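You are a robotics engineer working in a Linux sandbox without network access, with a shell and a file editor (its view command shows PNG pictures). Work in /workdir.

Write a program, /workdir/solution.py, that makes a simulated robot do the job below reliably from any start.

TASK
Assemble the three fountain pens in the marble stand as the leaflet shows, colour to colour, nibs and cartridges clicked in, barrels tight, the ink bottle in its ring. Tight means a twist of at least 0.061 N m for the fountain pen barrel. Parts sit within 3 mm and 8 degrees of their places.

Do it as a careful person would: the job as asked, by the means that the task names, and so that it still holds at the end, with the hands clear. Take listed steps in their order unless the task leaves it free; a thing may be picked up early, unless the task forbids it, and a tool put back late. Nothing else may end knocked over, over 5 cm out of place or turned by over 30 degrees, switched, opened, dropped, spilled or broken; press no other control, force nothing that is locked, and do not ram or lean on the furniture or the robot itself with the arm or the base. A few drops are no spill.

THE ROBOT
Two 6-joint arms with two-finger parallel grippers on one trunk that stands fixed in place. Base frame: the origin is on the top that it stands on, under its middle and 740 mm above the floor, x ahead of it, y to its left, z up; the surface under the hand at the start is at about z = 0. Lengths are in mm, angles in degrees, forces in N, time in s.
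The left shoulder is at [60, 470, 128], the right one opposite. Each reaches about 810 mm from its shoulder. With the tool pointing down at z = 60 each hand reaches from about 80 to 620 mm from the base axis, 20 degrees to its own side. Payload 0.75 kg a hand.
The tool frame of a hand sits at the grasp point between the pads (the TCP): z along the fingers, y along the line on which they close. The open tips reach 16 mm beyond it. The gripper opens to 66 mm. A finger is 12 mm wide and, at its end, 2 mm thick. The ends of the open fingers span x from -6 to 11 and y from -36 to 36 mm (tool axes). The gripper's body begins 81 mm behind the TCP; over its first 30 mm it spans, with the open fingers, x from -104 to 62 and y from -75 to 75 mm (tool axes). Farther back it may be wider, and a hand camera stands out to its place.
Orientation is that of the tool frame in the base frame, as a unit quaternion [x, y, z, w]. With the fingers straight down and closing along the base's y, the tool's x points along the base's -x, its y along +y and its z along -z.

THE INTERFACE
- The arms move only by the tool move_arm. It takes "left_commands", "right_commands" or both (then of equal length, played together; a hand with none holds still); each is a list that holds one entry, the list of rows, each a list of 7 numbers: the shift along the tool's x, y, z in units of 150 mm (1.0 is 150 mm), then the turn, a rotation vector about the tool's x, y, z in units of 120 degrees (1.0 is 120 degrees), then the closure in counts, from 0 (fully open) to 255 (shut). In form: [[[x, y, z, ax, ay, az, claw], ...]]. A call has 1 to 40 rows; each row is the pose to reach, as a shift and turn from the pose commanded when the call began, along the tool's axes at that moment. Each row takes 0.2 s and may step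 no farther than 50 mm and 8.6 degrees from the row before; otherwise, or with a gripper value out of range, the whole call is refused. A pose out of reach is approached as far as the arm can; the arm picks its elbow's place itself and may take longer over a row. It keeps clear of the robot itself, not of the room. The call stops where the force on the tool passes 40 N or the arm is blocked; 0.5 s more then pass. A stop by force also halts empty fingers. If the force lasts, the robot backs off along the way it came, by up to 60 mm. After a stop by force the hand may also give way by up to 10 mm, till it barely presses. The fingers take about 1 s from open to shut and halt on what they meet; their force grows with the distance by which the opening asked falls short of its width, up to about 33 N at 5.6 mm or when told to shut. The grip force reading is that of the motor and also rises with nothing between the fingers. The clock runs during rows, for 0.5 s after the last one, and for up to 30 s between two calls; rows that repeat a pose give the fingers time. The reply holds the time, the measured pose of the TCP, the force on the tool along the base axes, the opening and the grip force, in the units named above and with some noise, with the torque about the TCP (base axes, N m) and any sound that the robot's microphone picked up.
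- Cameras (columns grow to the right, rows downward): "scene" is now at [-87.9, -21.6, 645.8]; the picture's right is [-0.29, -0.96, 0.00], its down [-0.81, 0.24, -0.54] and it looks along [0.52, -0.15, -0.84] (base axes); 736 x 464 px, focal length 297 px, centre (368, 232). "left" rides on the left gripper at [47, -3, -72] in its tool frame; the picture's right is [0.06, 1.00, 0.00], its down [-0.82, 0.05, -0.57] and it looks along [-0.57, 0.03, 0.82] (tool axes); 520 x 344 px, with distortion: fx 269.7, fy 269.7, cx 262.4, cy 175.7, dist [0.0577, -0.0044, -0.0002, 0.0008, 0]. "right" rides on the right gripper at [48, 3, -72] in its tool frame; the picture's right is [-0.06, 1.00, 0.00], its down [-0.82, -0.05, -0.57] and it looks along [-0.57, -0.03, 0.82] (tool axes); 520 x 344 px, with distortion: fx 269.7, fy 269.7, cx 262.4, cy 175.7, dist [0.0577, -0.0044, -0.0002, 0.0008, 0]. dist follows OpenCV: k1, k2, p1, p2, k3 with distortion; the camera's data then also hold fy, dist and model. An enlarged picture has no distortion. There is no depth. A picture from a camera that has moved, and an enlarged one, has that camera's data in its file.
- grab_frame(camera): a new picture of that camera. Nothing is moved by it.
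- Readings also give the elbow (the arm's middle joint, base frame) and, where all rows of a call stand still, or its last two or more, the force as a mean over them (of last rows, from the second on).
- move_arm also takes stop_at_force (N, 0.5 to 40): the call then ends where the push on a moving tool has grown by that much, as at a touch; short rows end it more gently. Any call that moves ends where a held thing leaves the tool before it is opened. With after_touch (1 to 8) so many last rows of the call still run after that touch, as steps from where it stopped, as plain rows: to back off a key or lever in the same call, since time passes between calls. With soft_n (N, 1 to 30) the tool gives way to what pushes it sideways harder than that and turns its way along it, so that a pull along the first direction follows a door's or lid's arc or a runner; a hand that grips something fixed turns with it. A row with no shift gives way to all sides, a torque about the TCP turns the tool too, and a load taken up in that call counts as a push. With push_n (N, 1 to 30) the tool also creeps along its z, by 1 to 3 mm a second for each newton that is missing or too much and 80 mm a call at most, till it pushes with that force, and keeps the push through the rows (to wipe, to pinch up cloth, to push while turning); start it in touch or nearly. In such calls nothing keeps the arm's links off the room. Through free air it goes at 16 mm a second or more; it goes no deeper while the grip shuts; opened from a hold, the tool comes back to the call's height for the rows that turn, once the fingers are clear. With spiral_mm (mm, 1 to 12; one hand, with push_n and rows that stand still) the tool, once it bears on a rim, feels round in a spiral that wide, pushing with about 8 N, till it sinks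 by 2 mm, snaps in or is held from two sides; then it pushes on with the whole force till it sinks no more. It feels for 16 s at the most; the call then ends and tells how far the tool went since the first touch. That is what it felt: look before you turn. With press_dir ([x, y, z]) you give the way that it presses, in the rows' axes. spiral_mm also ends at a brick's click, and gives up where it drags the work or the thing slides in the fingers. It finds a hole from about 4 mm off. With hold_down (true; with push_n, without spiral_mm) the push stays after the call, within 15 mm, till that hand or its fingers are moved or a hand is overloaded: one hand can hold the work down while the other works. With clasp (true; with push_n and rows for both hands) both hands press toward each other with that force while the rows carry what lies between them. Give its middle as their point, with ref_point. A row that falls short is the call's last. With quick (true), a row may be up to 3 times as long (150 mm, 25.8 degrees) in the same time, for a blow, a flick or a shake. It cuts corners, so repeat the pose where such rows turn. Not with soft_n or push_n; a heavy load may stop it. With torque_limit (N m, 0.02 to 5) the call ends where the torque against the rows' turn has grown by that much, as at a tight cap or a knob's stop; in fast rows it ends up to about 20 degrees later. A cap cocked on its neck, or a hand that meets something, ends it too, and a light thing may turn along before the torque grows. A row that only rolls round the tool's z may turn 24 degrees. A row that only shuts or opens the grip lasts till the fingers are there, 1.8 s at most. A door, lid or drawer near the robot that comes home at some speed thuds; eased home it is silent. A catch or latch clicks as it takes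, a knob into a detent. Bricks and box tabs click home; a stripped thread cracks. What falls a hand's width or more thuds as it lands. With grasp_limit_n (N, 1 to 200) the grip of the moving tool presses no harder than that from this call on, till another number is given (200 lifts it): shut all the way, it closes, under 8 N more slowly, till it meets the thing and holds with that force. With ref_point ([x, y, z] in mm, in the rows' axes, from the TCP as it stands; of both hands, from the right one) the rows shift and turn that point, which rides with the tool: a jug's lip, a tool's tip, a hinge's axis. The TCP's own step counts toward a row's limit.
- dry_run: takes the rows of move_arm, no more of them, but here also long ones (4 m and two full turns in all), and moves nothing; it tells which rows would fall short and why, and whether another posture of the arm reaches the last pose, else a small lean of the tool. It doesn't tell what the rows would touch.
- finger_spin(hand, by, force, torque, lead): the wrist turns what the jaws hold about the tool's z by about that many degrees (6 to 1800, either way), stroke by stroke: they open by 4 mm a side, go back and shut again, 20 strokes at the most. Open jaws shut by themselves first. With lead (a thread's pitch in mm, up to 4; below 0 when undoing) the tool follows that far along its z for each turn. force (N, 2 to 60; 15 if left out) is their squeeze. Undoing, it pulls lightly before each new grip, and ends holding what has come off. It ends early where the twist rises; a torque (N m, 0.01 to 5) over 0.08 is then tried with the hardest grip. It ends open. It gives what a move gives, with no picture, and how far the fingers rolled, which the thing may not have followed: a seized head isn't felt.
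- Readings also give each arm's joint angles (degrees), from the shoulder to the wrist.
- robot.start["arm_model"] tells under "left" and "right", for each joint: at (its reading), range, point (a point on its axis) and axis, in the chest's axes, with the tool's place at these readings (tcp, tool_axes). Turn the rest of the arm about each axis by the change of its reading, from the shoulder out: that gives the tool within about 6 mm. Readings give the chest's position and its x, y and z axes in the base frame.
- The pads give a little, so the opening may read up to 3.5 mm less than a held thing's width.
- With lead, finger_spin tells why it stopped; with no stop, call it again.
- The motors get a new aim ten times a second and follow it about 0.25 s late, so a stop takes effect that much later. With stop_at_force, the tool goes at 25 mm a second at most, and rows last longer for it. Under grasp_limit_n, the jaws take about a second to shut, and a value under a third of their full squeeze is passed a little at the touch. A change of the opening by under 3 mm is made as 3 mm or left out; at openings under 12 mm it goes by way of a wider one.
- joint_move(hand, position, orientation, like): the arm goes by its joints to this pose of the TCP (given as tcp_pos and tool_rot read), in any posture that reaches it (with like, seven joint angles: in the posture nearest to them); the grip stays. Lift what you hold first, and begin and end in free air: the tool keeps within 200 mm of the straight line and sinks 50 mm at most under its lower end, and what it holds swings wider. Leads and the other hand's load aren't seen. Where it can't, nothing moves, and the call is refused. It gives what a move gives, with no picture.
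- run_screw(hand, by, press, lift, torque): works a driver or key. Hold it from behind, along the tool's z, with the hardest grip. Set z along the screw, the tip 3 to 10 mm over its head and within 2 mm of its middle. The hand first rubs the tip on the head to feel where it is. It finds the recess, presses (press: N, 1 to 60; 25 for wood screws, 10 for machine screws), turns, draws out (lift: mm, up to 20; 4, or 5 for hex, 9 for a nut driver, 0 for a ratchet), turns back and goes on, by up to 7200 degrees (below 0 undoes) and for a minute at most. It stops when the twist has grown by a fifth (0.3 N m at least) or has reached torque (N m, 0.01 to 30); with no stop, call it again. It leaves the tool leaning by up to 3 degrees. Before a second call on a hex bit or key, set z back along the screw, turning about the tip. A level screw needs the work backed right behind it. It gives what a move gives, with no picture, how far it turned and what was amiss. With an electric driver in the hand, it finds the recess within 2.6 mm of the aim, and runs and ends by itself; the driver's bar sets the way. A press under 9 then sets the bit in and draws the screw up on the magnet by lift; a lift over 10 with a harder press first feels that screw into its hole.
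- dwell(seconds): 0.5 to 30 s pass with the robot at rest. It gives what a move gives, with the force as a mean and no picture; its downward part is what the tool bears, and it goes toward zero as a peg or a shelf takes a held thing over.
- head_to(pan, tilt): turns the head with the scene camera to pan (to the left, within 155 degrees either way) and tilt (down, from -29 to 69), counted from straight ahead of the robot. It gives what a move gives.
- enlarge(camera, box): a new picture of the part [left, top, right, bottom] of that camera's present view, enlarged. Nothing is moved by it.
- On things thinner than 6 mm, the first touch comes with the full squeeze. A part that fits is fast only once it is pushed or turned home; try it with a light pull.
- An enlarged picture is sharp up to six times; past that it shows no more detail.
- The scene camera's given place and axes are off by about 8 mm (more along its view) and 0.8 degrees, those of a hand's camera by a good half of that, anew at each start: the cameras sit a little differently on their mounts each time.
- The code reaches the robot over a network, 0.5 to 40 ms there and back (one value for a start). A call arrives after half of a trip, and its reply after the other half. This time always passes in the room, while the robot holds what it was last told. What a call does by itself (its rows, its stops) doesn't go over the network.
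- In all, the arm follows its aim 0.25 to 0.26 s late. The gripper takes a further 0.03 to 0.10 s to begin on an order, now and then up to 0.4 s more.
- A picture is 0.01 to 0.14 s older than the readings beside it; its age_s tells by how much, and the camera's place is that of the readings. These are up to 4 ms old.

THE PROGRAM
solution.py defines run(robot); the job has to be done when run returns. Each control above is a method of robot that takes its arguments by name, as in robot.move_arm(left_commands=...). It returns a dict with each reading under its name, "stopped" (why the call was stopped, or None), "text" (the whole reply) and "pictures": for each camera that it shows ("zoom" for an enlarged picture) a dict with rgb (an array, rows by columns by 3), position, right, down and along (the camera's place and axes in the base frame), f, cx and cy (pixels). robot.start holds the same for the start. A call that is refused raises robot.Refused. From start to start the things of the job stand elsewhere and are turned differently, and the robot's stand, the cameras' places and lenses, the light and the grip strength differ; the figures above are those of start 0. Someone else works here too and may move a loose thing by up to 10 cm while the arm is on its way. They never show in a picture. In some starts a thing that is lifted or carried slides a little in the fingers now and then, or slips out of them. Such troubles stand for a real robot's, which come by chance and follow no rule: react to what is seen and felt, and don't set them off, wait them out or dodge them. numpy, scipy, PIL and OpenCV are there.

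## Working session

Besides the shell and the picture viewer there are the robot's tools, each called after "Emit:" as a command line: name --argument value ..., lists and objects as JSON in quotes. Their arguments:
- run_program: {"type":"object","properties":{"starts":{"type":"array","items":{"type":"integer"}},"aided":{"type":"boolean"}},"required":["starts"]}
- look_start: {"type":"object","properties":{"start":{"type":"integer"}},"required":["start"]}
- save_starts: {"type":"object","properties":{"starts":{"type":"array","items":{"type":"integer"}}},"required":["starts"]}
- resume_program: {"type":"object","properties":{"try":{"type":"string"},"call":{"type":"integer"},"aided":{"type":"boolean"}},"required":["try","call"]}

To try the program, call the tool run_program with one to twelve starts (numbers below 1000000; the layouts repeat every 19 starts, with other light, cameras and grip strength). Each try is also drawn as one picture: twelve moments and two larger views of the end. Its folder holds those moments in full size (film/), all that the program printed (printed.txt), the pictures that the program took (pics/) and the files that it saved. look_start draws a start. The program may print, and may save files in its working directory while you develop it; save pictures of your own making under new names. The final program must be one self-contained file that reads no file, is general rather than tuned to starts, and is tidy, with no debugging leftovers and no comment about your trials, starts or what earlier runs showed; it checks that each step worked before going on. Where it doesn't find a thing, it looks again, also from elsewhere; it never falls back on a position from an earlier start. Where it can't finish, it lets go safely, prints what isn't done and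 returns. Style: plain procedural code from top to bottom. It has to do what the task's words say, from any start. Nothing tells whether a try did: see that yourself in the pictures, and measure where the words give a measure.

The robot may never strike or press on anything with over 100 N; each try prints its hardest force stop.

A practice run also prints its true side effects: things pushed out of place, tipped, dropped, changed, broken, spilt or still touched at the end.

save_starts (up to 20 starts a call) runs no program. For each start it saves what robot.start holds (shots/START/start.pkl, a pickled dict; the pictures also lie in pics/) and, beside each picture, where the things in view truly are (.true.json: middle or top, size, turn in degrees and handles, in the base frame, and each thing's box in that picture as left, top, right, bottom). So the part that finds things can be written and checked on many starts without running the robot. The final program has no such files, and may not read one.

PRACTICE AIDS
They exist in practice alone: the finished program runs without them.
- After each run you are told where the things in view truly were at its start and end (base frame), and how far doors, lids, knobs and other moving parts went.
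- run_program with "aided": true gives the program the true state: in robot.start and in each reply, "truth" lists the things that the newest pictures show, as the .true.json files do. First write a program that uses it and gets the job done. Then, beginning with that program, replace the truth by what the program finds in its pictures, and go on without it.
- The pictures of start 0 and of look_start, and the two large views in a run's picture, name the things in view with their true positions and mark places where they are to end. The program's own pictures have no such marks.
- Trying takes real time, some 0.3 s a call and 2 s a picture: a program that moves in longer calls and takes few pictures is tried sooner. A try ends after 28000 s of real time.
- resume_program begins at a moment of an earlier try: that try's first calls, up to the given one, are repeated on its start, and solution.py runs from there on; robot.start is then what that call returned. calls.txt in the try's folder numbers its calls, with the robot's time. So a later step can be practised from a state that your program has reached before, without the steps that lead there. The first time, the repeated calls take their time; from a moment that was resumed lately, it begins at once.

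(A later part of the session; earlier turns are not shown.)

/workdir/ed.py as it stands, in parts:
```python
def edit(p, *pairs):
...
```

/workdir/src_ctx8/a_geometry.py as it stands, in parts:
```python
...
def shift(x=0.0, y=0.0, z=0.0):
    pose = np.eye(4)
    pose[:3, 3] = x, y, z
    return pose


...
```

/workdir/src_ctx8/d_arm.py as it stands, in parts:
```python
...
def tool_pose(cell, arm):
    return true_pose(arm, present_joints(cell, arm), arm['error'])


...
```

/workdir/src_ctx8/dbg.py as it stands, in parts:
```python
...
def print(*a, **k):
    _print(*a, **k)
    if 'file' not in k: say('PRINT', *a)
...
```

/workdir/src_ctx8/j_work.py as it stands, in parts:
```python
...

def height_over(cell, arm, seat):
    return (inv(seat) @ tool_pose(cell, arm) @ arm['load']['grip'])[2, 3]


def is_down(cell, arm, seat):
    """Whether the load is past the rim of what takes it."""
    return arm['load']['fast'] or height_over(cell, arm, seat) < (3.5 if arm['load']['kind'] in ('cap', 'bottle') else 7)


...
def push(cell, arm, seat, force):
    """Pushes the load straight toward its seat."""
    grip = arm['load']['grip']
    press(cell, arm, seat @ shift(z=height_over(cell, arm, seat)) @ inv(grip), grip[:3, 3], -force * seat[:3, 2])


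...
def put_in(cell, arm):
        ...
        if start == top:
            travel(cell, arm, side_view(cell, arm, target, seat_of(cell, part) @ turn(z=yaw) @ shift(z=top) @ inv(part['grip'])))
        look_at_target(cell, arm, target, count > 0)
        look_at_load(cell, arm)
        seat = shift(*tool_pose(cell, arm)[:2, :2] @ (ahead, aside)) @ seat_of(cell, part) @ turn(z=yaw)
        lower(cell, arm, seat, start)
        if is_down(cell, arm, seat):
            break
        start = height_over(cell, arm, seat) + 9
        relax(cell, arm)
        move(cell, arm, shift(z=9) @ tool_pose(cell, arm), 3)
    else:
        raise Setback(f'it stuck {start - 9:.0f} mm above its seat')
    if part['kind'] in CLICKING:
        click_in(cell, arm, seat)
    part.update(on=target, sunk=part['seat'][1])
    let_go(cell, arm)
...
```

```bash
cd /workdir; cat > lw.py <<'E'
import sys,re,glob,numpy as np
rows={}
for d in sys.argv[1:]:
    try: L=open(d+'/trace.txt').read().split('\n')
    except: continue
    kind=None
    for i,l in enumerate(L):
        m=re.search(r'=== (\w+ )?(\w+) t=',l)
        if m: kind=m.group(2)
        m=re.search(r'^\[(\d+)\]\s+lower \[([^\]]*)\]',l)
        if m:
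            v=np.array(m.group(2).split(),float)
            j=i-1
            while 'creep left' not in L[j]: j-=1
            c=np.array([[float(x) for x in s.split(',')] for s in L[j].split(': ')[1].split()])
            rows.setdefault(kind,[]).append((d,int(m.group(1)),v,c))
for k,R in rows.items():
    lat=np.array([np.hypot(*r[2][:2]) for r in R]); z=np.array([r[2][2] for r in R])
    lim=3.5 if k in('cap','bottle') else 7
    print(k,len(R),'not down',(z>=lim).sum(),'lat pct',np.percentile(lat[z<lim],[50,90,99,100]).round(1))
    e=np.array([np.hypot(*r[3][min(3,len(r[3])-1),:2]) for r in R]); print('   entry miss pct',np.percentile(e,[50,90,99,100]).round(1),' max lateral in creep',np.percentile([np.hypot(*r[3][2:,:2].T).max() if len(r[3])>2 else 0 for r in R],[50,90,99,100]).round(1))
    for r in R:
        if r[2][2]>=lim or np.hypot(*r[2][:2])>2.5: print('     ',r[0][5:],r[1],r[2][:3],' '.join('%.1f,%.1f,%.0f'%tuple(x) for x in r[3][:7]))
E
python3 lw.py runs/03[6-9]_* runs/040_* | cut -c1-190
```

```text
cap 107 not down 2 lat pct [0.5 0.9 1.3 1.5]
   entry miss pct [0.7 1.5 2.2 2.9]  max lateral in creep [1.1 1.8 2.8 3.2]
      039_start81 356 [-1.1  0.1 11.4] -0.5,-1.1,0 -0.4,0.3,-1 0.9,0.9,0 1.1,0.6,1 0.6,0.8,-1 0.1,0.6,-3 -0.2,0.9,-6
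      039_start81 382 [-0.3  0.6  5.2] -1.2,-0.5,0 -1.2,-0.4,-3 -1.8,0.3,-5 -2.1,0.5,-7
nib 101 not down 2 lat pct [2.2 2.8 3.3 3.7]
   entry miss pct [0.7 1.4 2.4 3. ]  max lateral in creep [2.3 3.1 3.8 3.8]
      036_start57 251 [-0.4  2.8  1.3] 2.0,1.6,-4 0.4,-1.1,4 0.2,-1.1,1 -0.3,-0.1,-1 -0.4,-0.4,2 -0.5,-0.5,-0 -1.5,0.1,-2
      036_start58 305 [-2.8 -1.2  0.8] -0.3,0.2,-1 -0.3,0.2,0 -0.1,-0.2,-0 -0.3,0.3,-1 -0.1,-0.2,1 1.2,-1.6,-2 0.0,0.8,-1
      036_start62 203 [-1.2 -2.3  0.7] 0.7,-0.5,-2 0.4,-0.3,2 0.1,-0.3,0 -0.3,0.1,-3 -0.2,-0.4,1 -1.2,0.5,1 -0.0,0.2,1
      036_start62 296 [ 3.1 -0.1  1.2] 0.6,-1.2,3 -1.0,1.4,0 -0.4,-0.2,-1 -0.5,-0.2,-0 0.5,-1.0,-1 0.9,0.4,-0 0.1,0.1,0
      038_start69 298 [1.3 2.9 1.2] -0.1,-1.0,-0 0.3,0.4,-0 0.1,0.3,-1 -0.3,-0.1,-0 0.0,0.8,-0 -0.7,-0.4,0 -0.6,0.5,-0
      038_start70 449 [0.4 3.2 0.8] -0.8,0.9,-2 0.1,0.3,1 -0.2,-0.9,2 -0.2,-0.6,0 -1.0,0.8,-2 2.2,-0.1,-2 1.0,-0.9,2
      038_start71 181 [-2.  -1.6  1.2] -1.1,1.8,-2 -0.3,-0.4,1 -0.6,-0.5,-1 -0.2,0.3,-1 -0.1,-0.2,-1 0.7,-0.1,0 1.0,0.0,1
      038_start72 185 [ 2.5 -1.2  1.1] -0.1,1.3,-1 -0.8,0.0,-1 -0.6,-0.8,-1 -0.6,0.8,0 0.4,-0.1,1 0.2,-0.3,-1 0.0,0.3,0
      038_start73 183 [ 1.9 -2.   0.4] 0.3,0.5,-0 0.3,0.4,-1 0.3,-0.4,-0 0.4,-0.4,-0 -0.8,-0.4,-1 -1.0,0.0,0 0.4,-0.0,0
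      038_start73 275 [ 2.7 -1.4  1.2] 0.6,-0.4,-0 0.6,-0.3,-0 -0.4,-0.1,2 -0.2,-0.8,-0 -0.2,2.4,-4 0.4,-0.8,4 -0.5,-1.2,0
      038_start75 240 [ 5.  -0.2 46.4] 0.5,0.9,-1 0.5,-0.5,1 -0.1,-0.5,3 -0.2,-0.5,0 -1.9,2.3,-6
      038_start76 207 [3.3 0.  1.4] 0.3,1.0,-2 0.3,0.3,0 1.2,-0.9,0 -1.0,0.5,-1 -1.6,-0.4,1 -0.3,-1.9,4 -0.2,0.1,0
      038_start76 255 [0.9 2.6 1.4] 1.0,-0.2,3 1.0,-0.3,-0 0.1,1.5,-4 -1.2,-0.5,0 0.3,-0.9,4 -0.4,1.5,-3 0.2,-0.0,-0
      038_start77 205 [ 2.5 -0.7  1.6] 0.0,1.4,-0 -0.0,0.4,-1 -0.1,0.2,1 0.2,-0.5,-0 0.2,-0.4,1 1.0,-1.3,1 -0.8,1.5,-1
      038_start77 251 [2.5 0.2 1.3] -0.2,0.5,-1 0.2,0.3,2 -0.7,0.8,-0 -0.4,-0.1,0 -0.2,-0.2,-0 -0.0,-0.5,1 -0.0,0.1,-1
      038_start78 229 [ 2.4 -0.9  1. ] 0.4,0.0,-0 -0.9,0.5,1 0.1,-1.3,-1 -0.4,1.2,-2 -0.0,-0.2,1 -0.1,-0.3,-0 0.0,0.6,0
      038_start80 253 [ 2.4 -1.5  1.2] 0.4,0.4,0 -0.4,0.4,-2 0.2,-0.1,-1 -0.1,0.5,-1 0.1,-0.3,1 0.0,-0.2,2 0.3,-0.4,1
      038_start80 301 [-2.6 -0.8  0.9] -0.4,0.1,-1 -0.0,-1.0,5 0.2,-0.6,0 -0.8,1.7,-5 0.4,-0.2,1 0.4,-0.2,-1 0.2,-0.4,-0
      039_start81 474 [-2.2 -2.4  1. ] 1.2,-0.6,2 0.2,0.8,0 -0.0,-0.4,-1 -1.4,-1.4,3 0.3,-0.4,-3 1.0,-0.3,2 -0.7,1.7,-1
      039_start82 363 [ 1.3 -2.4  1.1] -0.6,-1.3,2 1.0,0.3,-0 1.3,1.3,-1 1.4,0.2,1 -0.4,-0.6,-0 -0.5,0.1,0 -2.2,0.9,-1
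      039_start84 235 [-1.   2.7  0.9] 0.1,1.4,-1 -0.7,-0.1,1 -0.7,-0.2,-1 -0.4,-0.7,-1 -0.1,0.6,1 0.5,-0.0,-1 0.3,0.4,-0
      039_start84 330 [-0.2  2.6  0.6] -0.2,-0.2,0 -0.2,0.7,-2 -0.5,0.4,-1 -0.5,0.1,-0 -0.6,-0.2,0 -0.3,0.5,1 0.3,0.2,-0
      039_start85 229 [ 2.6 -1.9  0.9] -0.4,0.7,-0 0.6,-0.9,-0 0.3,1.1,-2 0.4,0.7,2 -0.5,-0.6,0 -0.5,-0.5,-1 -1.0,-0.0,-3
      039_start86 255 [ 0.4 -2.8  0.8] -0.5,0.6,-1 -0.5,0.4,1 0.2,-0.4,0 0.2,-0.1,-3 0.6,0.3,1 -0.1,-0.0,0 0.4,-0.8,2
      040_start89 262 [-2.1 -1.5  2.1] -0.9,-0.0,-0 0.6,-0.6,-0 0.4,1.1,-5 -0.9,-1.2,2 -0.5,-1.9,4 -0.6,0.1,-0 -0.1,1.0,-3
      040_start92 186 [ 1.8  2.1 -0.1] -0.3,0.7,-1 0.1,-0.4,1 -0.3,-0.2,-1 0.1,-1.0,0 -0.5,-0.1,1 -0.1,-0.2,0 0.2,-0.2,-1
      040_start93 209 [3.7 0.  0.8] -0.3,0.3,-0 -0.1,0.2,-0 0.3,0.1,-0 -0.1,0.0,-1 0.0,0.3,-0 -0.1,-0.1,1 -0.8,0.2,-0
      040_start98 296 [-2.6  0.7  0.9] -0.7,0.2,-1 -0.4,-0.1,2 0.5,-0.2,-1 1.2,0.9,1 1.2,-1.1,-2 -0.2,-0.4,0 -1.0,0.6,-3
      040_start99 299 [-4.9 -0.9  9.6] 0.0,-1.4,2 0.5,1.3,-1 0.5,-0.8,4 0.3,0.3,1 0.5,0.1,-3 0.6,-0.6,2 0.5,-0.5,-3
      040_start99 314 [-2.6 -0.7  0.3] 1.1,-0.8,1 0.9,-0.7,-1 -0.5,1.3,-2 -0.4,-0.3,1 -0.2,-0.7,0 -1.1,0.5,-2 -1.3,2.3,-3
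cartridge 94 not down 0 lat pct [1.1 2.7 3.8 8.9]
   entry miss pct [0.6 1.1 1.4 1.4]  max lateral in creep [2.  2.8 3.8 8.9]
      036_start57 372 [-0.8 -3.   3.8] -1.5,0.1,-0 -0.5,0.6,0 -0.6,-0.3,-1 0.1,0.1,0 0.2,-0.3,-0 0.5,-1.0,-2 0.3,-1.6,-2
      036_start62 336 [ 0.  -2.7  4.8] -0.6,0.3,-0 -1.7,0.1,0 0.3,0.2,1 1.0,0.5,-2 -0.3,-1.0,-1 -0.6,-1.9,-2 -0.2,-0.5,-3
      036_start62 373 [-0.2 -2.6  4.4] -0.9,0.5,-1 -0.7,0.7,1 -0.2,-0.5,-2 -0.1,-0.1,0 0.9,-2.3,-0 0.5,-1.3,-0 -0.6,-0.9,-2
      038_start72 335 [ 1.9 -2.8  3.3] 0.1,-0.3,1 0.3,0.4,-0 -0.1,-0.4,-1 0.6,0.0,0 -0.1,-0.1,-1 -0.3,-0.2,-2 -0.4,0.2,-2
      038_start73 333 [0.5 2.9 2.9] -0.3,-0.7,-1 -0.3,-0.7,-2 0.0,0.2,-0 0.1,0.0,-1 -0.0,0.1,-0 -0.1,-0.3,-2 -0.7,-1.4,-1
      038_start74 338 [ 2.2 -1.6  3.7] -0.5,-1.1,0 -0.4,0.9,1 0.5,0.2,-2 0.5,-0.6,-2 0.8,-0.7,-1 -0.3,-0.7,-2 -1.1,-1.0,-2
      038_start77 337 [2.4 1.1 3.2] 1.0,-0.5,-1 0.6,0.3,1 -0.4,0.0,-2 -0.4,-0.0,-1 -0.7,0.1,-0 -1.1,-0.6,-2 -0.8,-0.9,-2
      038_start78 342 [ 0.3 -3.   3. ] 1.2,-0.2,0 -0.5,0.1,-1 -0.7,-0.7,-1 -0.5,0.4,1 -0.9,-0.3,-1 0.1,-1.3,-2 0.1,-1.8,-2
      039_start85 360 [ 2.6 -0.1  3. ] -0.2,0.1,-3 -0.4,-0.4,2 0.2,0.4,1 -0.3,-0.2,-1 0.2,0.3,1 0.3,-1.4,-2 -0.4,-1.2,-1
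      040_start106 412 [-0.8 -2.8  4.1] -0.5,-0.8,-1 -0.3,0.6,1 0.4,-0.4,-1 0.9,0.7,2 1.0,1.1,-0 -0.8,-0.7,-2 -2.0,-1.9,-3
      040_start89 413 [-8.7 -1.9  1.1] 0.9,-2.0,-1 -2.2,-0.7,-0 -0.8,0.6,0 1.3,0.5,0 2.0,-0.9,-3 1.8,-3.0,-5 -3.5,-3.9,-3
      040_start91 330 [ 2.5 -1.5  3.2] -0.4,0.6,-1 0.4,-0.5,0 0.9,-1.7,-1 0.3,0.2,0 -0.3,0.3,-0 -0.9,-0.8,-4 -0.7,-0.1,-5
      040_start91 365 [ 1.  -2.3  3. ] -0.6,-0.6,2 0.4,0.1,1 0.7,0.4,-1 0.4,0.0,1 0.3,0.0,-2 -2.1,-1.5,-2 -1.6,0.1,-4
      040_start92 338 [0.7 2.5 4.5] 0.1,2.0,-0 -0.3,-1.2,-2 0.2,-0.5,-0 0.6,0.2,3 0.5,0.1,-0 -0.7,-0.5,0 -0.9,-1.3,-2
      040_start93 343 [ 2.4 -1.1  3.8] 0.2,2.6,3 -0.2,-0.5,-1 -0.2,-1.7,-1 0.2,-0.9,0 0.7,-0.1,-1 0.5,-0.6,-3 -0.7,-1.1,-3
      040_start94 335 [2.5 0.7 3.6] 0.2,-0.2,1 0.2,0.5,0 0.1,-0.9,-1 0.3,-0.0,2 0.4,-0.2,-1 -1.3,-0.1,-1 0.1,-0.6,-4
      040_start97 333 [-2.5  1.4  2.9] -0.3,-3.5,-3 0.6,0.0,1 0.1,1.5,-0 0.2,0.5,-0 -0.2,-0.1,-1 -0.2,-0.8,-2 -0.1,-1.5,-2
barrel 102 not down 10 lat pct [2.2 3.3 4.7 5. ]
   entry miss pct [0.7 1.4 2.1 2.6]  max lateral in creep [2.6 3.6 4.7 5. ]
      036_start57 561 [-2.2 -2.2  1.8] -0.9,-0.1,-1 0.2,-0.7,-1 0.4,0.1,0 -0.1,-1.3,-0 0.8,-0.3,1 0.1,-0.5,-1 -0.3,0.3,0
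      036_start57 668 [-3.  -1.2  2.7] -1.5,-1.1,-2 -0.0,-0.5,-1 0.4,0.8,1 0.2,-0.3,-0 0.2,-0.4,1 0.2,0.0,0 0.3,-0.2,-1
      036_start58 454 [ 1.3 -2.9  2.2] -0.3,0.3,-3 -0.6,0.4,2 -0.2,0.0,-1 -0.1,-0.9,2 0.2,-0.4,0 0.6,0.5,-1 0.1,-0.6,-2
      036_start58 566 [-3.8  0.2  2.7] -0.5,-0.6,-0 -0.3,0.3,0 -0.2,0.4,-1 -0.2,0.7,0 0.2,1.1,0 0.6,-1.2,-2 0.5,-0.3,1
      036_start58 673 [0.1 2.8 2.8] -0.5,-0.1,-3 -0.9,-0.2,1 1.1,-0.7,-0 0.3,-0.3,0 -0.2,0.1,-1 -0.3,0.6,-0 -0.9,0.3,-1
      036_start62 450 [-0.1 -2.7  2.7] -0.3,0.5,-2 -0.6,0.2,3 -0.3,0.2,-0 0.2,-0.5,-0 0.2,-0.2,1 1.8,0.2,-0 0.6,-0.5,-1
      036_start62 667 [-0.5  2.6  2.7] 1.2,-1.1,0 -0.3,-0.3,0 -0.1,0.0,-0 -0.9,0.7,1 -0.6,0.4,-1 -0.5,0.6,-0 0.6,0.4,2
      038_start69 551 [-2.9 -0.4  2.5] -0.1,-0.4,-1 -0.1,0.5,1 -0.0,0.4,-1 -0.2,-0.1,-0 0.1,-0.1,0 0.2,-0.2,0 1.0,-0.3,0
      038_start69 658 [2.5 2.9 3.2] 2.4,1.6,0 -1.5,-2.2,-3 1.1,0.8,3 0.4,1.3,-0 -0.7,-0.7,-1 -0.7,-0.6,-0 0.1,0.1,2
      038_start70 790 [-1.6  2.8  2. ] -0.3,-0.6,-1 -0.6,0.7,1 -0.2,-1.1,-2 -0.3,-0.9,2 0.3,-0.9,-1 0.1,0.6,-0 -0.1,0.4,-1
      038_start70 897 [-1.6  2.5  1.7] -0.5,-0.5,-2 -0.2,-0.9,-0 0.9,-0.3,-1 -0.9,-0.4,0 -1.3,0.9,0 0.7,-0.7,-1 0.4,1.0,1
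      038_start71 548 [1.7 1.9 2. ] 0.5,-0.4,-0 0.2,-0.2,-0 -0.2,0.2,-0 -0.4,-0.8,-3 0.1,-0.1,1 -0.2,0.6,1 -0.4,0.2,-1
      038_start72 669 [-3.3 -1.1  2.9] 0.0,0.7,2 -0.1,-0.2,-1 0.1,-1.5,-2 -0.2,-0.8,1 0.7,0.8,0 0.1,-0.4,-1 -0.3,-0.7,-2
      038_start73 444 [ 2.5 -2.2  2. ] 1.0,0.8,2 0.6,-0.9,-1 -0.6,-0.0,-2 -0.5,0.2,-1 -0.1,-0.1,-1 -0.4,-0.0,0 -0.7,-0.1,-2
      038_start73 666 [-2.5  0.5  9.7] 0.3,-0.5,0 0.1,-0.3,1 0.0,-0.2,-1 0.2,-0.3,1 0.0,0.2,-1 0.2,-0.1,-1 -0.5,0.7,1
      038_start73 680 [-3.4 -0.7  9.9] -0.4,0.2,-1 -0.0,-0.1,-1 0.1,-2.0,-2 0.3,-2.0,-5 0.4,-3.6,-8
      038_start73 695 [-2.7  0.6 10.6] 1.1,-0.7,-2 -0.4,-0.4,-2 -0.6,-2.3,-1 -0.6,-0.7,-4 -0.5,-2.4,-7
      038_start73 710 [-3.4  0.7 10.4] -0.2,1.9,-1 -1.4,-0.4,1 -0.1,-0.9,-1 0.7,-1.7,-3 1.0,-3.4,-5 0.7,-3.7,-8
      038_start73 735 [-3.1  0.7  2.4] -1.4,0.1,-0 0.4,-0.8,-1 1.0,0.1,1 0.8,0.1,-1 -0.5,-0.5,-3 -0.6,-0.2,1 -1.5,0.9,2
      038_start74 448 [1.5 3.5 2. ] -0.1,-1.2,0 -0.3,-0.0,-0 0.4,1.0,-0 -0.1,0.1,-1 -0.3,-0.0,0 -0.1,0.3,2 -0.2,0.1,-1
      038_start76 452 [1.8 1.8 2.1] 0.4,-0.4,0 -0.3,-0.7,-1 -0.0,-0.5,-0 -0.1,-0.2,0 -0.2,0.2,0 0.2,0.5,1 0.1,0.8,2
      038_start76 560 [-4.7 -1.8  2.2] 0.2,-0.7,-2 -0.0,-1.2,-1 0.7,0.5,3 0.7,0.7,0 -0.4,-0.2,0 -0.9,0.6,-0 -0.8,-0.4,-0
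      038_start78 452 [ 2.1 -1.5  1.8] 1.1,0.1,-3 0.4,-0.6,-2 0.1,-0.6,2 -0.3,-0.4,2 -0.9,0.3,-1 -1.3,0.3,1 0.2,0.6,1
      038_start78 560 [-2.7  1.6  2.5] -0.7,-1.2,-1 0.3,0.4,1 -0.6,0.3,1 -0.7,-0.1,-1 0.1,-0.3,-3 1.5,0.2,2 1.6,0.9,0
      038_start78 667 [-2.6  1.   2.4] -1.1,-0.5,-1 -1.1,-1.0,-0 1.3,-0.5,-0 1.2,0.2,0 -0.3,-0.4,-1 -0.2,-0.5,-2 -0.1,-0.4,1
      038_start80 449 [ 0.6 -0.7  7.3] 0.8,-0.4,1 0.7,-0.7,-1 0.6,0.3,-0 -0.5,-0.4,-3 -0.9,-0.3,1 -0.5,1.3,2 -0.4,0.8,-1
      039_start86 490 [-2.5 -0.5  2.9] -2.1,-0.0,1 -0.4,0.3,-0 0.9,-0.3,-1 0.9,-0.1,1 0.8,-0.6,-1 0.0,0.7,0 -0.3,-0.0,0
      039_start88 439 [2.7 0.5 2.3] 0.1,-1.4,-3 0.2,0.0,0 0.3,-0.2,-1 -0.1,-0.3,1 -0.8,0.2,-0 -0.2,0.1,1 -0.0,0.1,-0
      039_start88 549 [-2.5 -0.7  1.8] -0.3,0.7,-1 -0.4,-0.1,-1 0.2,-0.8,-1 0.3,-0.1,1 0.3,0.5,0 -0.6,0.6,1 0.1,0.2,-1
      040_start106 673 [0.6 0.1 9.5] -0.2,-0.2,-0 -0.1,-0.6,-3 -0.0,-0.4,3 -0.2,-0.2,-0 -0.1,-0.2,1 -0.1,0.3,0 -0.1,-0.6,-3
      040_start106 687 [ 0.1 -2.8 10.4] -0.9,-0.5,-1 -0.6,-0.6,1 0.1,-0.4,-2 -0.2,-1.5,-5 -0.3,-3.2,-7
      040_start106 701 [-0.7 -3.4 11.2] -0.1,-0.3,0 -0.2,-0.5,-1 -0.5,-1.0,-2 -0.3,-1.3,-5 -1.1,-3.2,-8
      040_start106 715 [-0.2 -2.7  3.1] -0.8,-0.4,1 0.1,-0.3,1 0.1,0.1,-1 -0.2,0.0,-0 -0.5,-0.6,0 0.0,0.6,-2 -0.1,-0.9,-4
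      040_start89 502 [-4.1 -2.2  2.7] 0.7,-1.4,-0 -0.3,-0.3,-0 -0.8,1.3,1 -0.5,-0.7,-1 0.4,0.3,-0 0.4,0.5,0 0.6,0.2,-0
      040_start89 618 [-2.2  2.8  2.2] -0.3,-0.4,-1 0.1,-0.1,-1 0.7,-0.3,-0 0.5,-0.6,1 0.1,-1.0,-0 -0.6,1.5,2 -0.4,0.2,-1
      040_start90 445 [-0.7  3.   2.3] -0.1,-0.7,-0 0.4,-0.3,0 0.5,-1.1,-1 -0.8,-0.7,-3 -0.6,0.8,1 -0.1,1.1,1 0.0,0.8,1
      040_start90 553 [1.7 2.1 1.9] -0.7,-0.8,-1 1.0,-0.2,1 0.5,0.1,-1 -0.6,-0.3,-1 -0.8,-0.3,1 0.4,0.2,-1 0.6,0.3,2
      040_start90 662 [-2.3 -1.3  2.7] -0.3,-1.5,-0 0.3,0.0,1 0.2,-0.2,0 0.5,0.6,-0 -0.5,-0.2,-2 -0.1,0.3,2 -0.3,-0.3,-1
      040_start91 440 [2.9 1.  2. ] 0.3,-0.6,-1 0.6,-0.9,-3 1.5,-0.5,3 -0.5,0.6,-0 -0.9,1.3,0 -1.0,-0.7,-3 0.4,0.1,3
      040_start91 666 [-2.9 -0.8  2.5] 0.4,-1.1,-0 -1.5,0.7,1 -1.1,3.2,0 1.6,0.3,-1 0.0,-3.0,-1 0.3,-0.4,0 0.1,-0.8,0
      040_start92 450 [ 2.3 -1.3  1.6] 1.6,-0.3,-1 0.7,-0.5,-3 -0.3,-0.9,-1 -0.3,0.3,2 -0.6,1.0,3 -0.7,1.2,-0 -0.3,-0.6,-1
      040_start92 562 [3.  1.2 2.3] -0.2,-1.9,-3 -0.7,-0.2,1 1.1,1.2,-0 1.4,0.5,1 0.6,-0.8,0 -0.0,-0.3,1 -1.2,0.6,-0
      040_start93 673 [0.1 3.3 2.9] -0.5,-0.8,-2 -0.3,-0.7,1 0.3,0.5,2 0.6,0.8,-1 -0.3,-0.9,-1 0.1,-0.0,1 0.0,-0.3,-0
      040_start95 555 [-4.2 -1.7  2.3] -0.8,-0.1,-0 -0.2,0.1,-1 0.0,-0.2,-0 0.2,0.7,1 0.8,-0.1,-1 0.5,0.4,0 0.3,-0.2,-0
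      040_start96 450 [-0.3  0.7  7. ] 0.6,0.4,2 -0.3,-0.2,-1 -0.1,0.3,-0 0.1,0.5,-1 -0.3,-0.1,2 -0.1,-0.6,-1 -0.6,0.5,-2
      040_start97 550 [-1.9  1.7  1.9] -0.1,-0.5,-0 -1.1,-0.6,-2 -0.6,0.1,-0 -0.1,0.8,1 0.4,-0.6,-1 0.6,-0.5,0 -0.0,0.3,1
      040_start98 444 [ 1.2 -2.3  1.9] -0.1,-1.0,-1 0.1,-0.3,1 -0.2,0.2,1 -0.4,-0.2,-1 0.0,0.3,-1 0.2,0.3,1 0.1,-0.0,-0
      040_start98 551 [ 2.  -1.6  1.8] 0.0,-1.2,-1 -0.1,-0.8,-0 0.5,0.1,-0 -0.2,-0.9,-3 0.3,0.1,1 -0.2,-0.1,-1 -0.4,0.6,1
      040_start98 659 [ 2.4 -1.   2.3] 1.1,-1.8,1 -0.0,-0.3,-1 -0.4,-0.1,0 -1.1,0.4,0 -0.4,0.5,-1 0.1,-0.9,-2 0.5,0.1,-2
      040_start99 460 [0.9 0.4 7.9] 0.9,-0.3,-0 -0.3,0.4,0 -0.5,-0.2,2 1.5,1.4,-0 -0.2,-0.4,-4 -0.4,-0.4,2 -0.3,-0.3,-0
      040_start99 693 [-2.9  1.6  2.4] -0.2,-0.8,-0 -0.0,0.3,-0 0.2,0.1,-1 -0.3,-0.4,-1 -0.7,-0.3,-1 -0.0,0.7,0 0.3,-0.5,-2
bottle 31 not down 0 lat pct [0.9 1.4 1.9 2. ]
   entry miss pct [0.6 1.6 2.  2.1]  max lateral in creep [1.3 1.9 2.1 2.1]
```

```bash
cd /workdir; cat > tmp/e.py <<'E'
from ed import edit
edit('src/j_work.py',
('''def height_over(cell, arm, seat):
    return (inv(seat) @ tool_pose(cell, arm) @ arm['load']['grip'])[2, 3]


def is_down(cell, arm, seat):
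    """Whether the load is past the rim of what takes it."""
    return arm['load']['fast'] or height_over(cell, arm, seat) < (3.5 if arm['load']['kind'] in ('cap', 'bottle') else 7)
''','''def off_seat(cell, arm, seat):
    """Where the load's lower end is, along the seat's axes."""
    return (inv(seat) @ tool_pose(cell, arm) @ arm['load']['grip'])[:3, 3]


def is_down(cell, arm, seat):
    """Whether the load is past the rim of what takes it, and has not slid off beside it."""
    x, y, z = off_seat(cell, arm, seat)
    return arm['load']['fast'] or np.hypot(x, y) < 6.5 and z < (3.5 if arm['load']['kind'] in ('cap', 'bottle') else 7)
'''),
('shift(z=height_over(cell, arm, seat))','shift(z=off_seat(cell, arm, seat)[2])'),
('start = height_over(cell, arm, seat) + 9','start = off_seat(cell, arm, seat)[2] + 9'))
E
PYTHONPATH=. python3 tmp/e.py; grep -n height_over src/*.py; ./build.sh dbg.py; cat runs/03[5-9]_*/trace.txt runs/040*/trace.txt | grep -o "heard.*" | sort | uniq -c; cat runs/0[34]*/printed.txt | sed 's/^\(red\|blue\|yellow\) //' | cut -c1-90 | sort | uniq -c | sort -rn | head -40
```

```text
    192 heard: snap
      8 heard: thud
     55 The three pens and the bottle are in the stand.
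     21 nib: the fingers cannot get at it
     10 nib: the fingers did not close on it
      9 cartridge: the fingers cannot get at it
      8 barrel: the fingers cannot get at it
      7 nib: the blue nib is nowhere to be seen
      6 barrel: the red cap is not where it was
      6 SystemError: gave up
      6   try: _run(Spy(robot))
      6     if not r and CONF.get('stop'): raise SystemError('gave up')
      6     elif not persist(cell, name_of(part), assemble, part):
      6          ~~~~^^^^^^^^^^^^
      6              ~~~~~~~^^^^^^^^^^^^^^^^^^^^^^^^^^^^^^^^^^^^^
      6                                    ^^^^^^^^^^^^^^^^^^^^^^^^^^^^
      6 
      4 nib: dropped on purpose
      4 cap: dropped on purpose
      4 bottle: the bottle is not where it was
      4 barrel: the right arm stopped: stopped in row 3 (right hand): the held thing left the tool
      4 barrel: it has to be taken anew
      4   File "solution.py", line 1733, in persist
      4   File "solution.py", line 1646, in run
      3 nib: the right arm has no clear way
      3 bottle: dropped on purpose
      2 cartridge: dropped on purpose
      2   File "solution.py", line 1698, in persist
      2   File "solution.py", line 1611, in run
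      1 twist 1.0 0.0: h 11.2 [ 1.8 -4.4 11.1] [ 1.7 -6.7 10.9] [ 0.6 -7.3 10.6] [ 1.2 -6.3 10.3] 
      1 twist 0.0 1.5: h 9.9 [ 6.8 -5.6  9.6] [  7.8 -10.1   2.4]
      1 twist 0.0 0.0: h 10.2 [ 3.6 -5.   2.4]
      1 twist -1.0 0.0: h 11.0 [ 1.8 -2.7 10.9] [ 1.  -2.2 11.3] [-0.1 -4.  10.8] [ 0.3 -4.2 10.4]
      1 spiral 1.0 0.0: h 10.8 -> [-2.8  2.4  1.7] stopped in row 3 (right hand): it sank and bear
      1 spiral 0.0 1.5: h 10.9 -> [-5.3  0.8  9.4] None
      1 spiral 0.0 0.0: h 12.2 -> [-3.1  2.8  4.2] stopped in row 3 (right hand): it sank and bear
      1 spiral 0.0 -1.5: h 10.9 -> [-2.6  5.3  0.3] None
      1 rub 1.0 0.0: h 10.8 [ 1.6 -2.2 11.1] [ 4.9 -4.3  4. ]
      1 rub 0.0 1.5: h 10.8 [ 1.8 -2.  10.5] [ 2.  -2.4 10.4] [ 1.4 -2.4 10.3] [ 1.4 -3.  10.3] [ 
      1 rub 0.0 0.0: h 10.4 [ 2.8 -4.1  2.9]
      1 roll 1.0 0.0: h 10.6 [-2.   1.8 10.6] [-1.7  2.  10.2] [1.8 1.5 2.5]
      1 roll 0.0 1.0: h 10.6 [-3.3  2.4 10.6] [-0.2  2.5  2.9]
```

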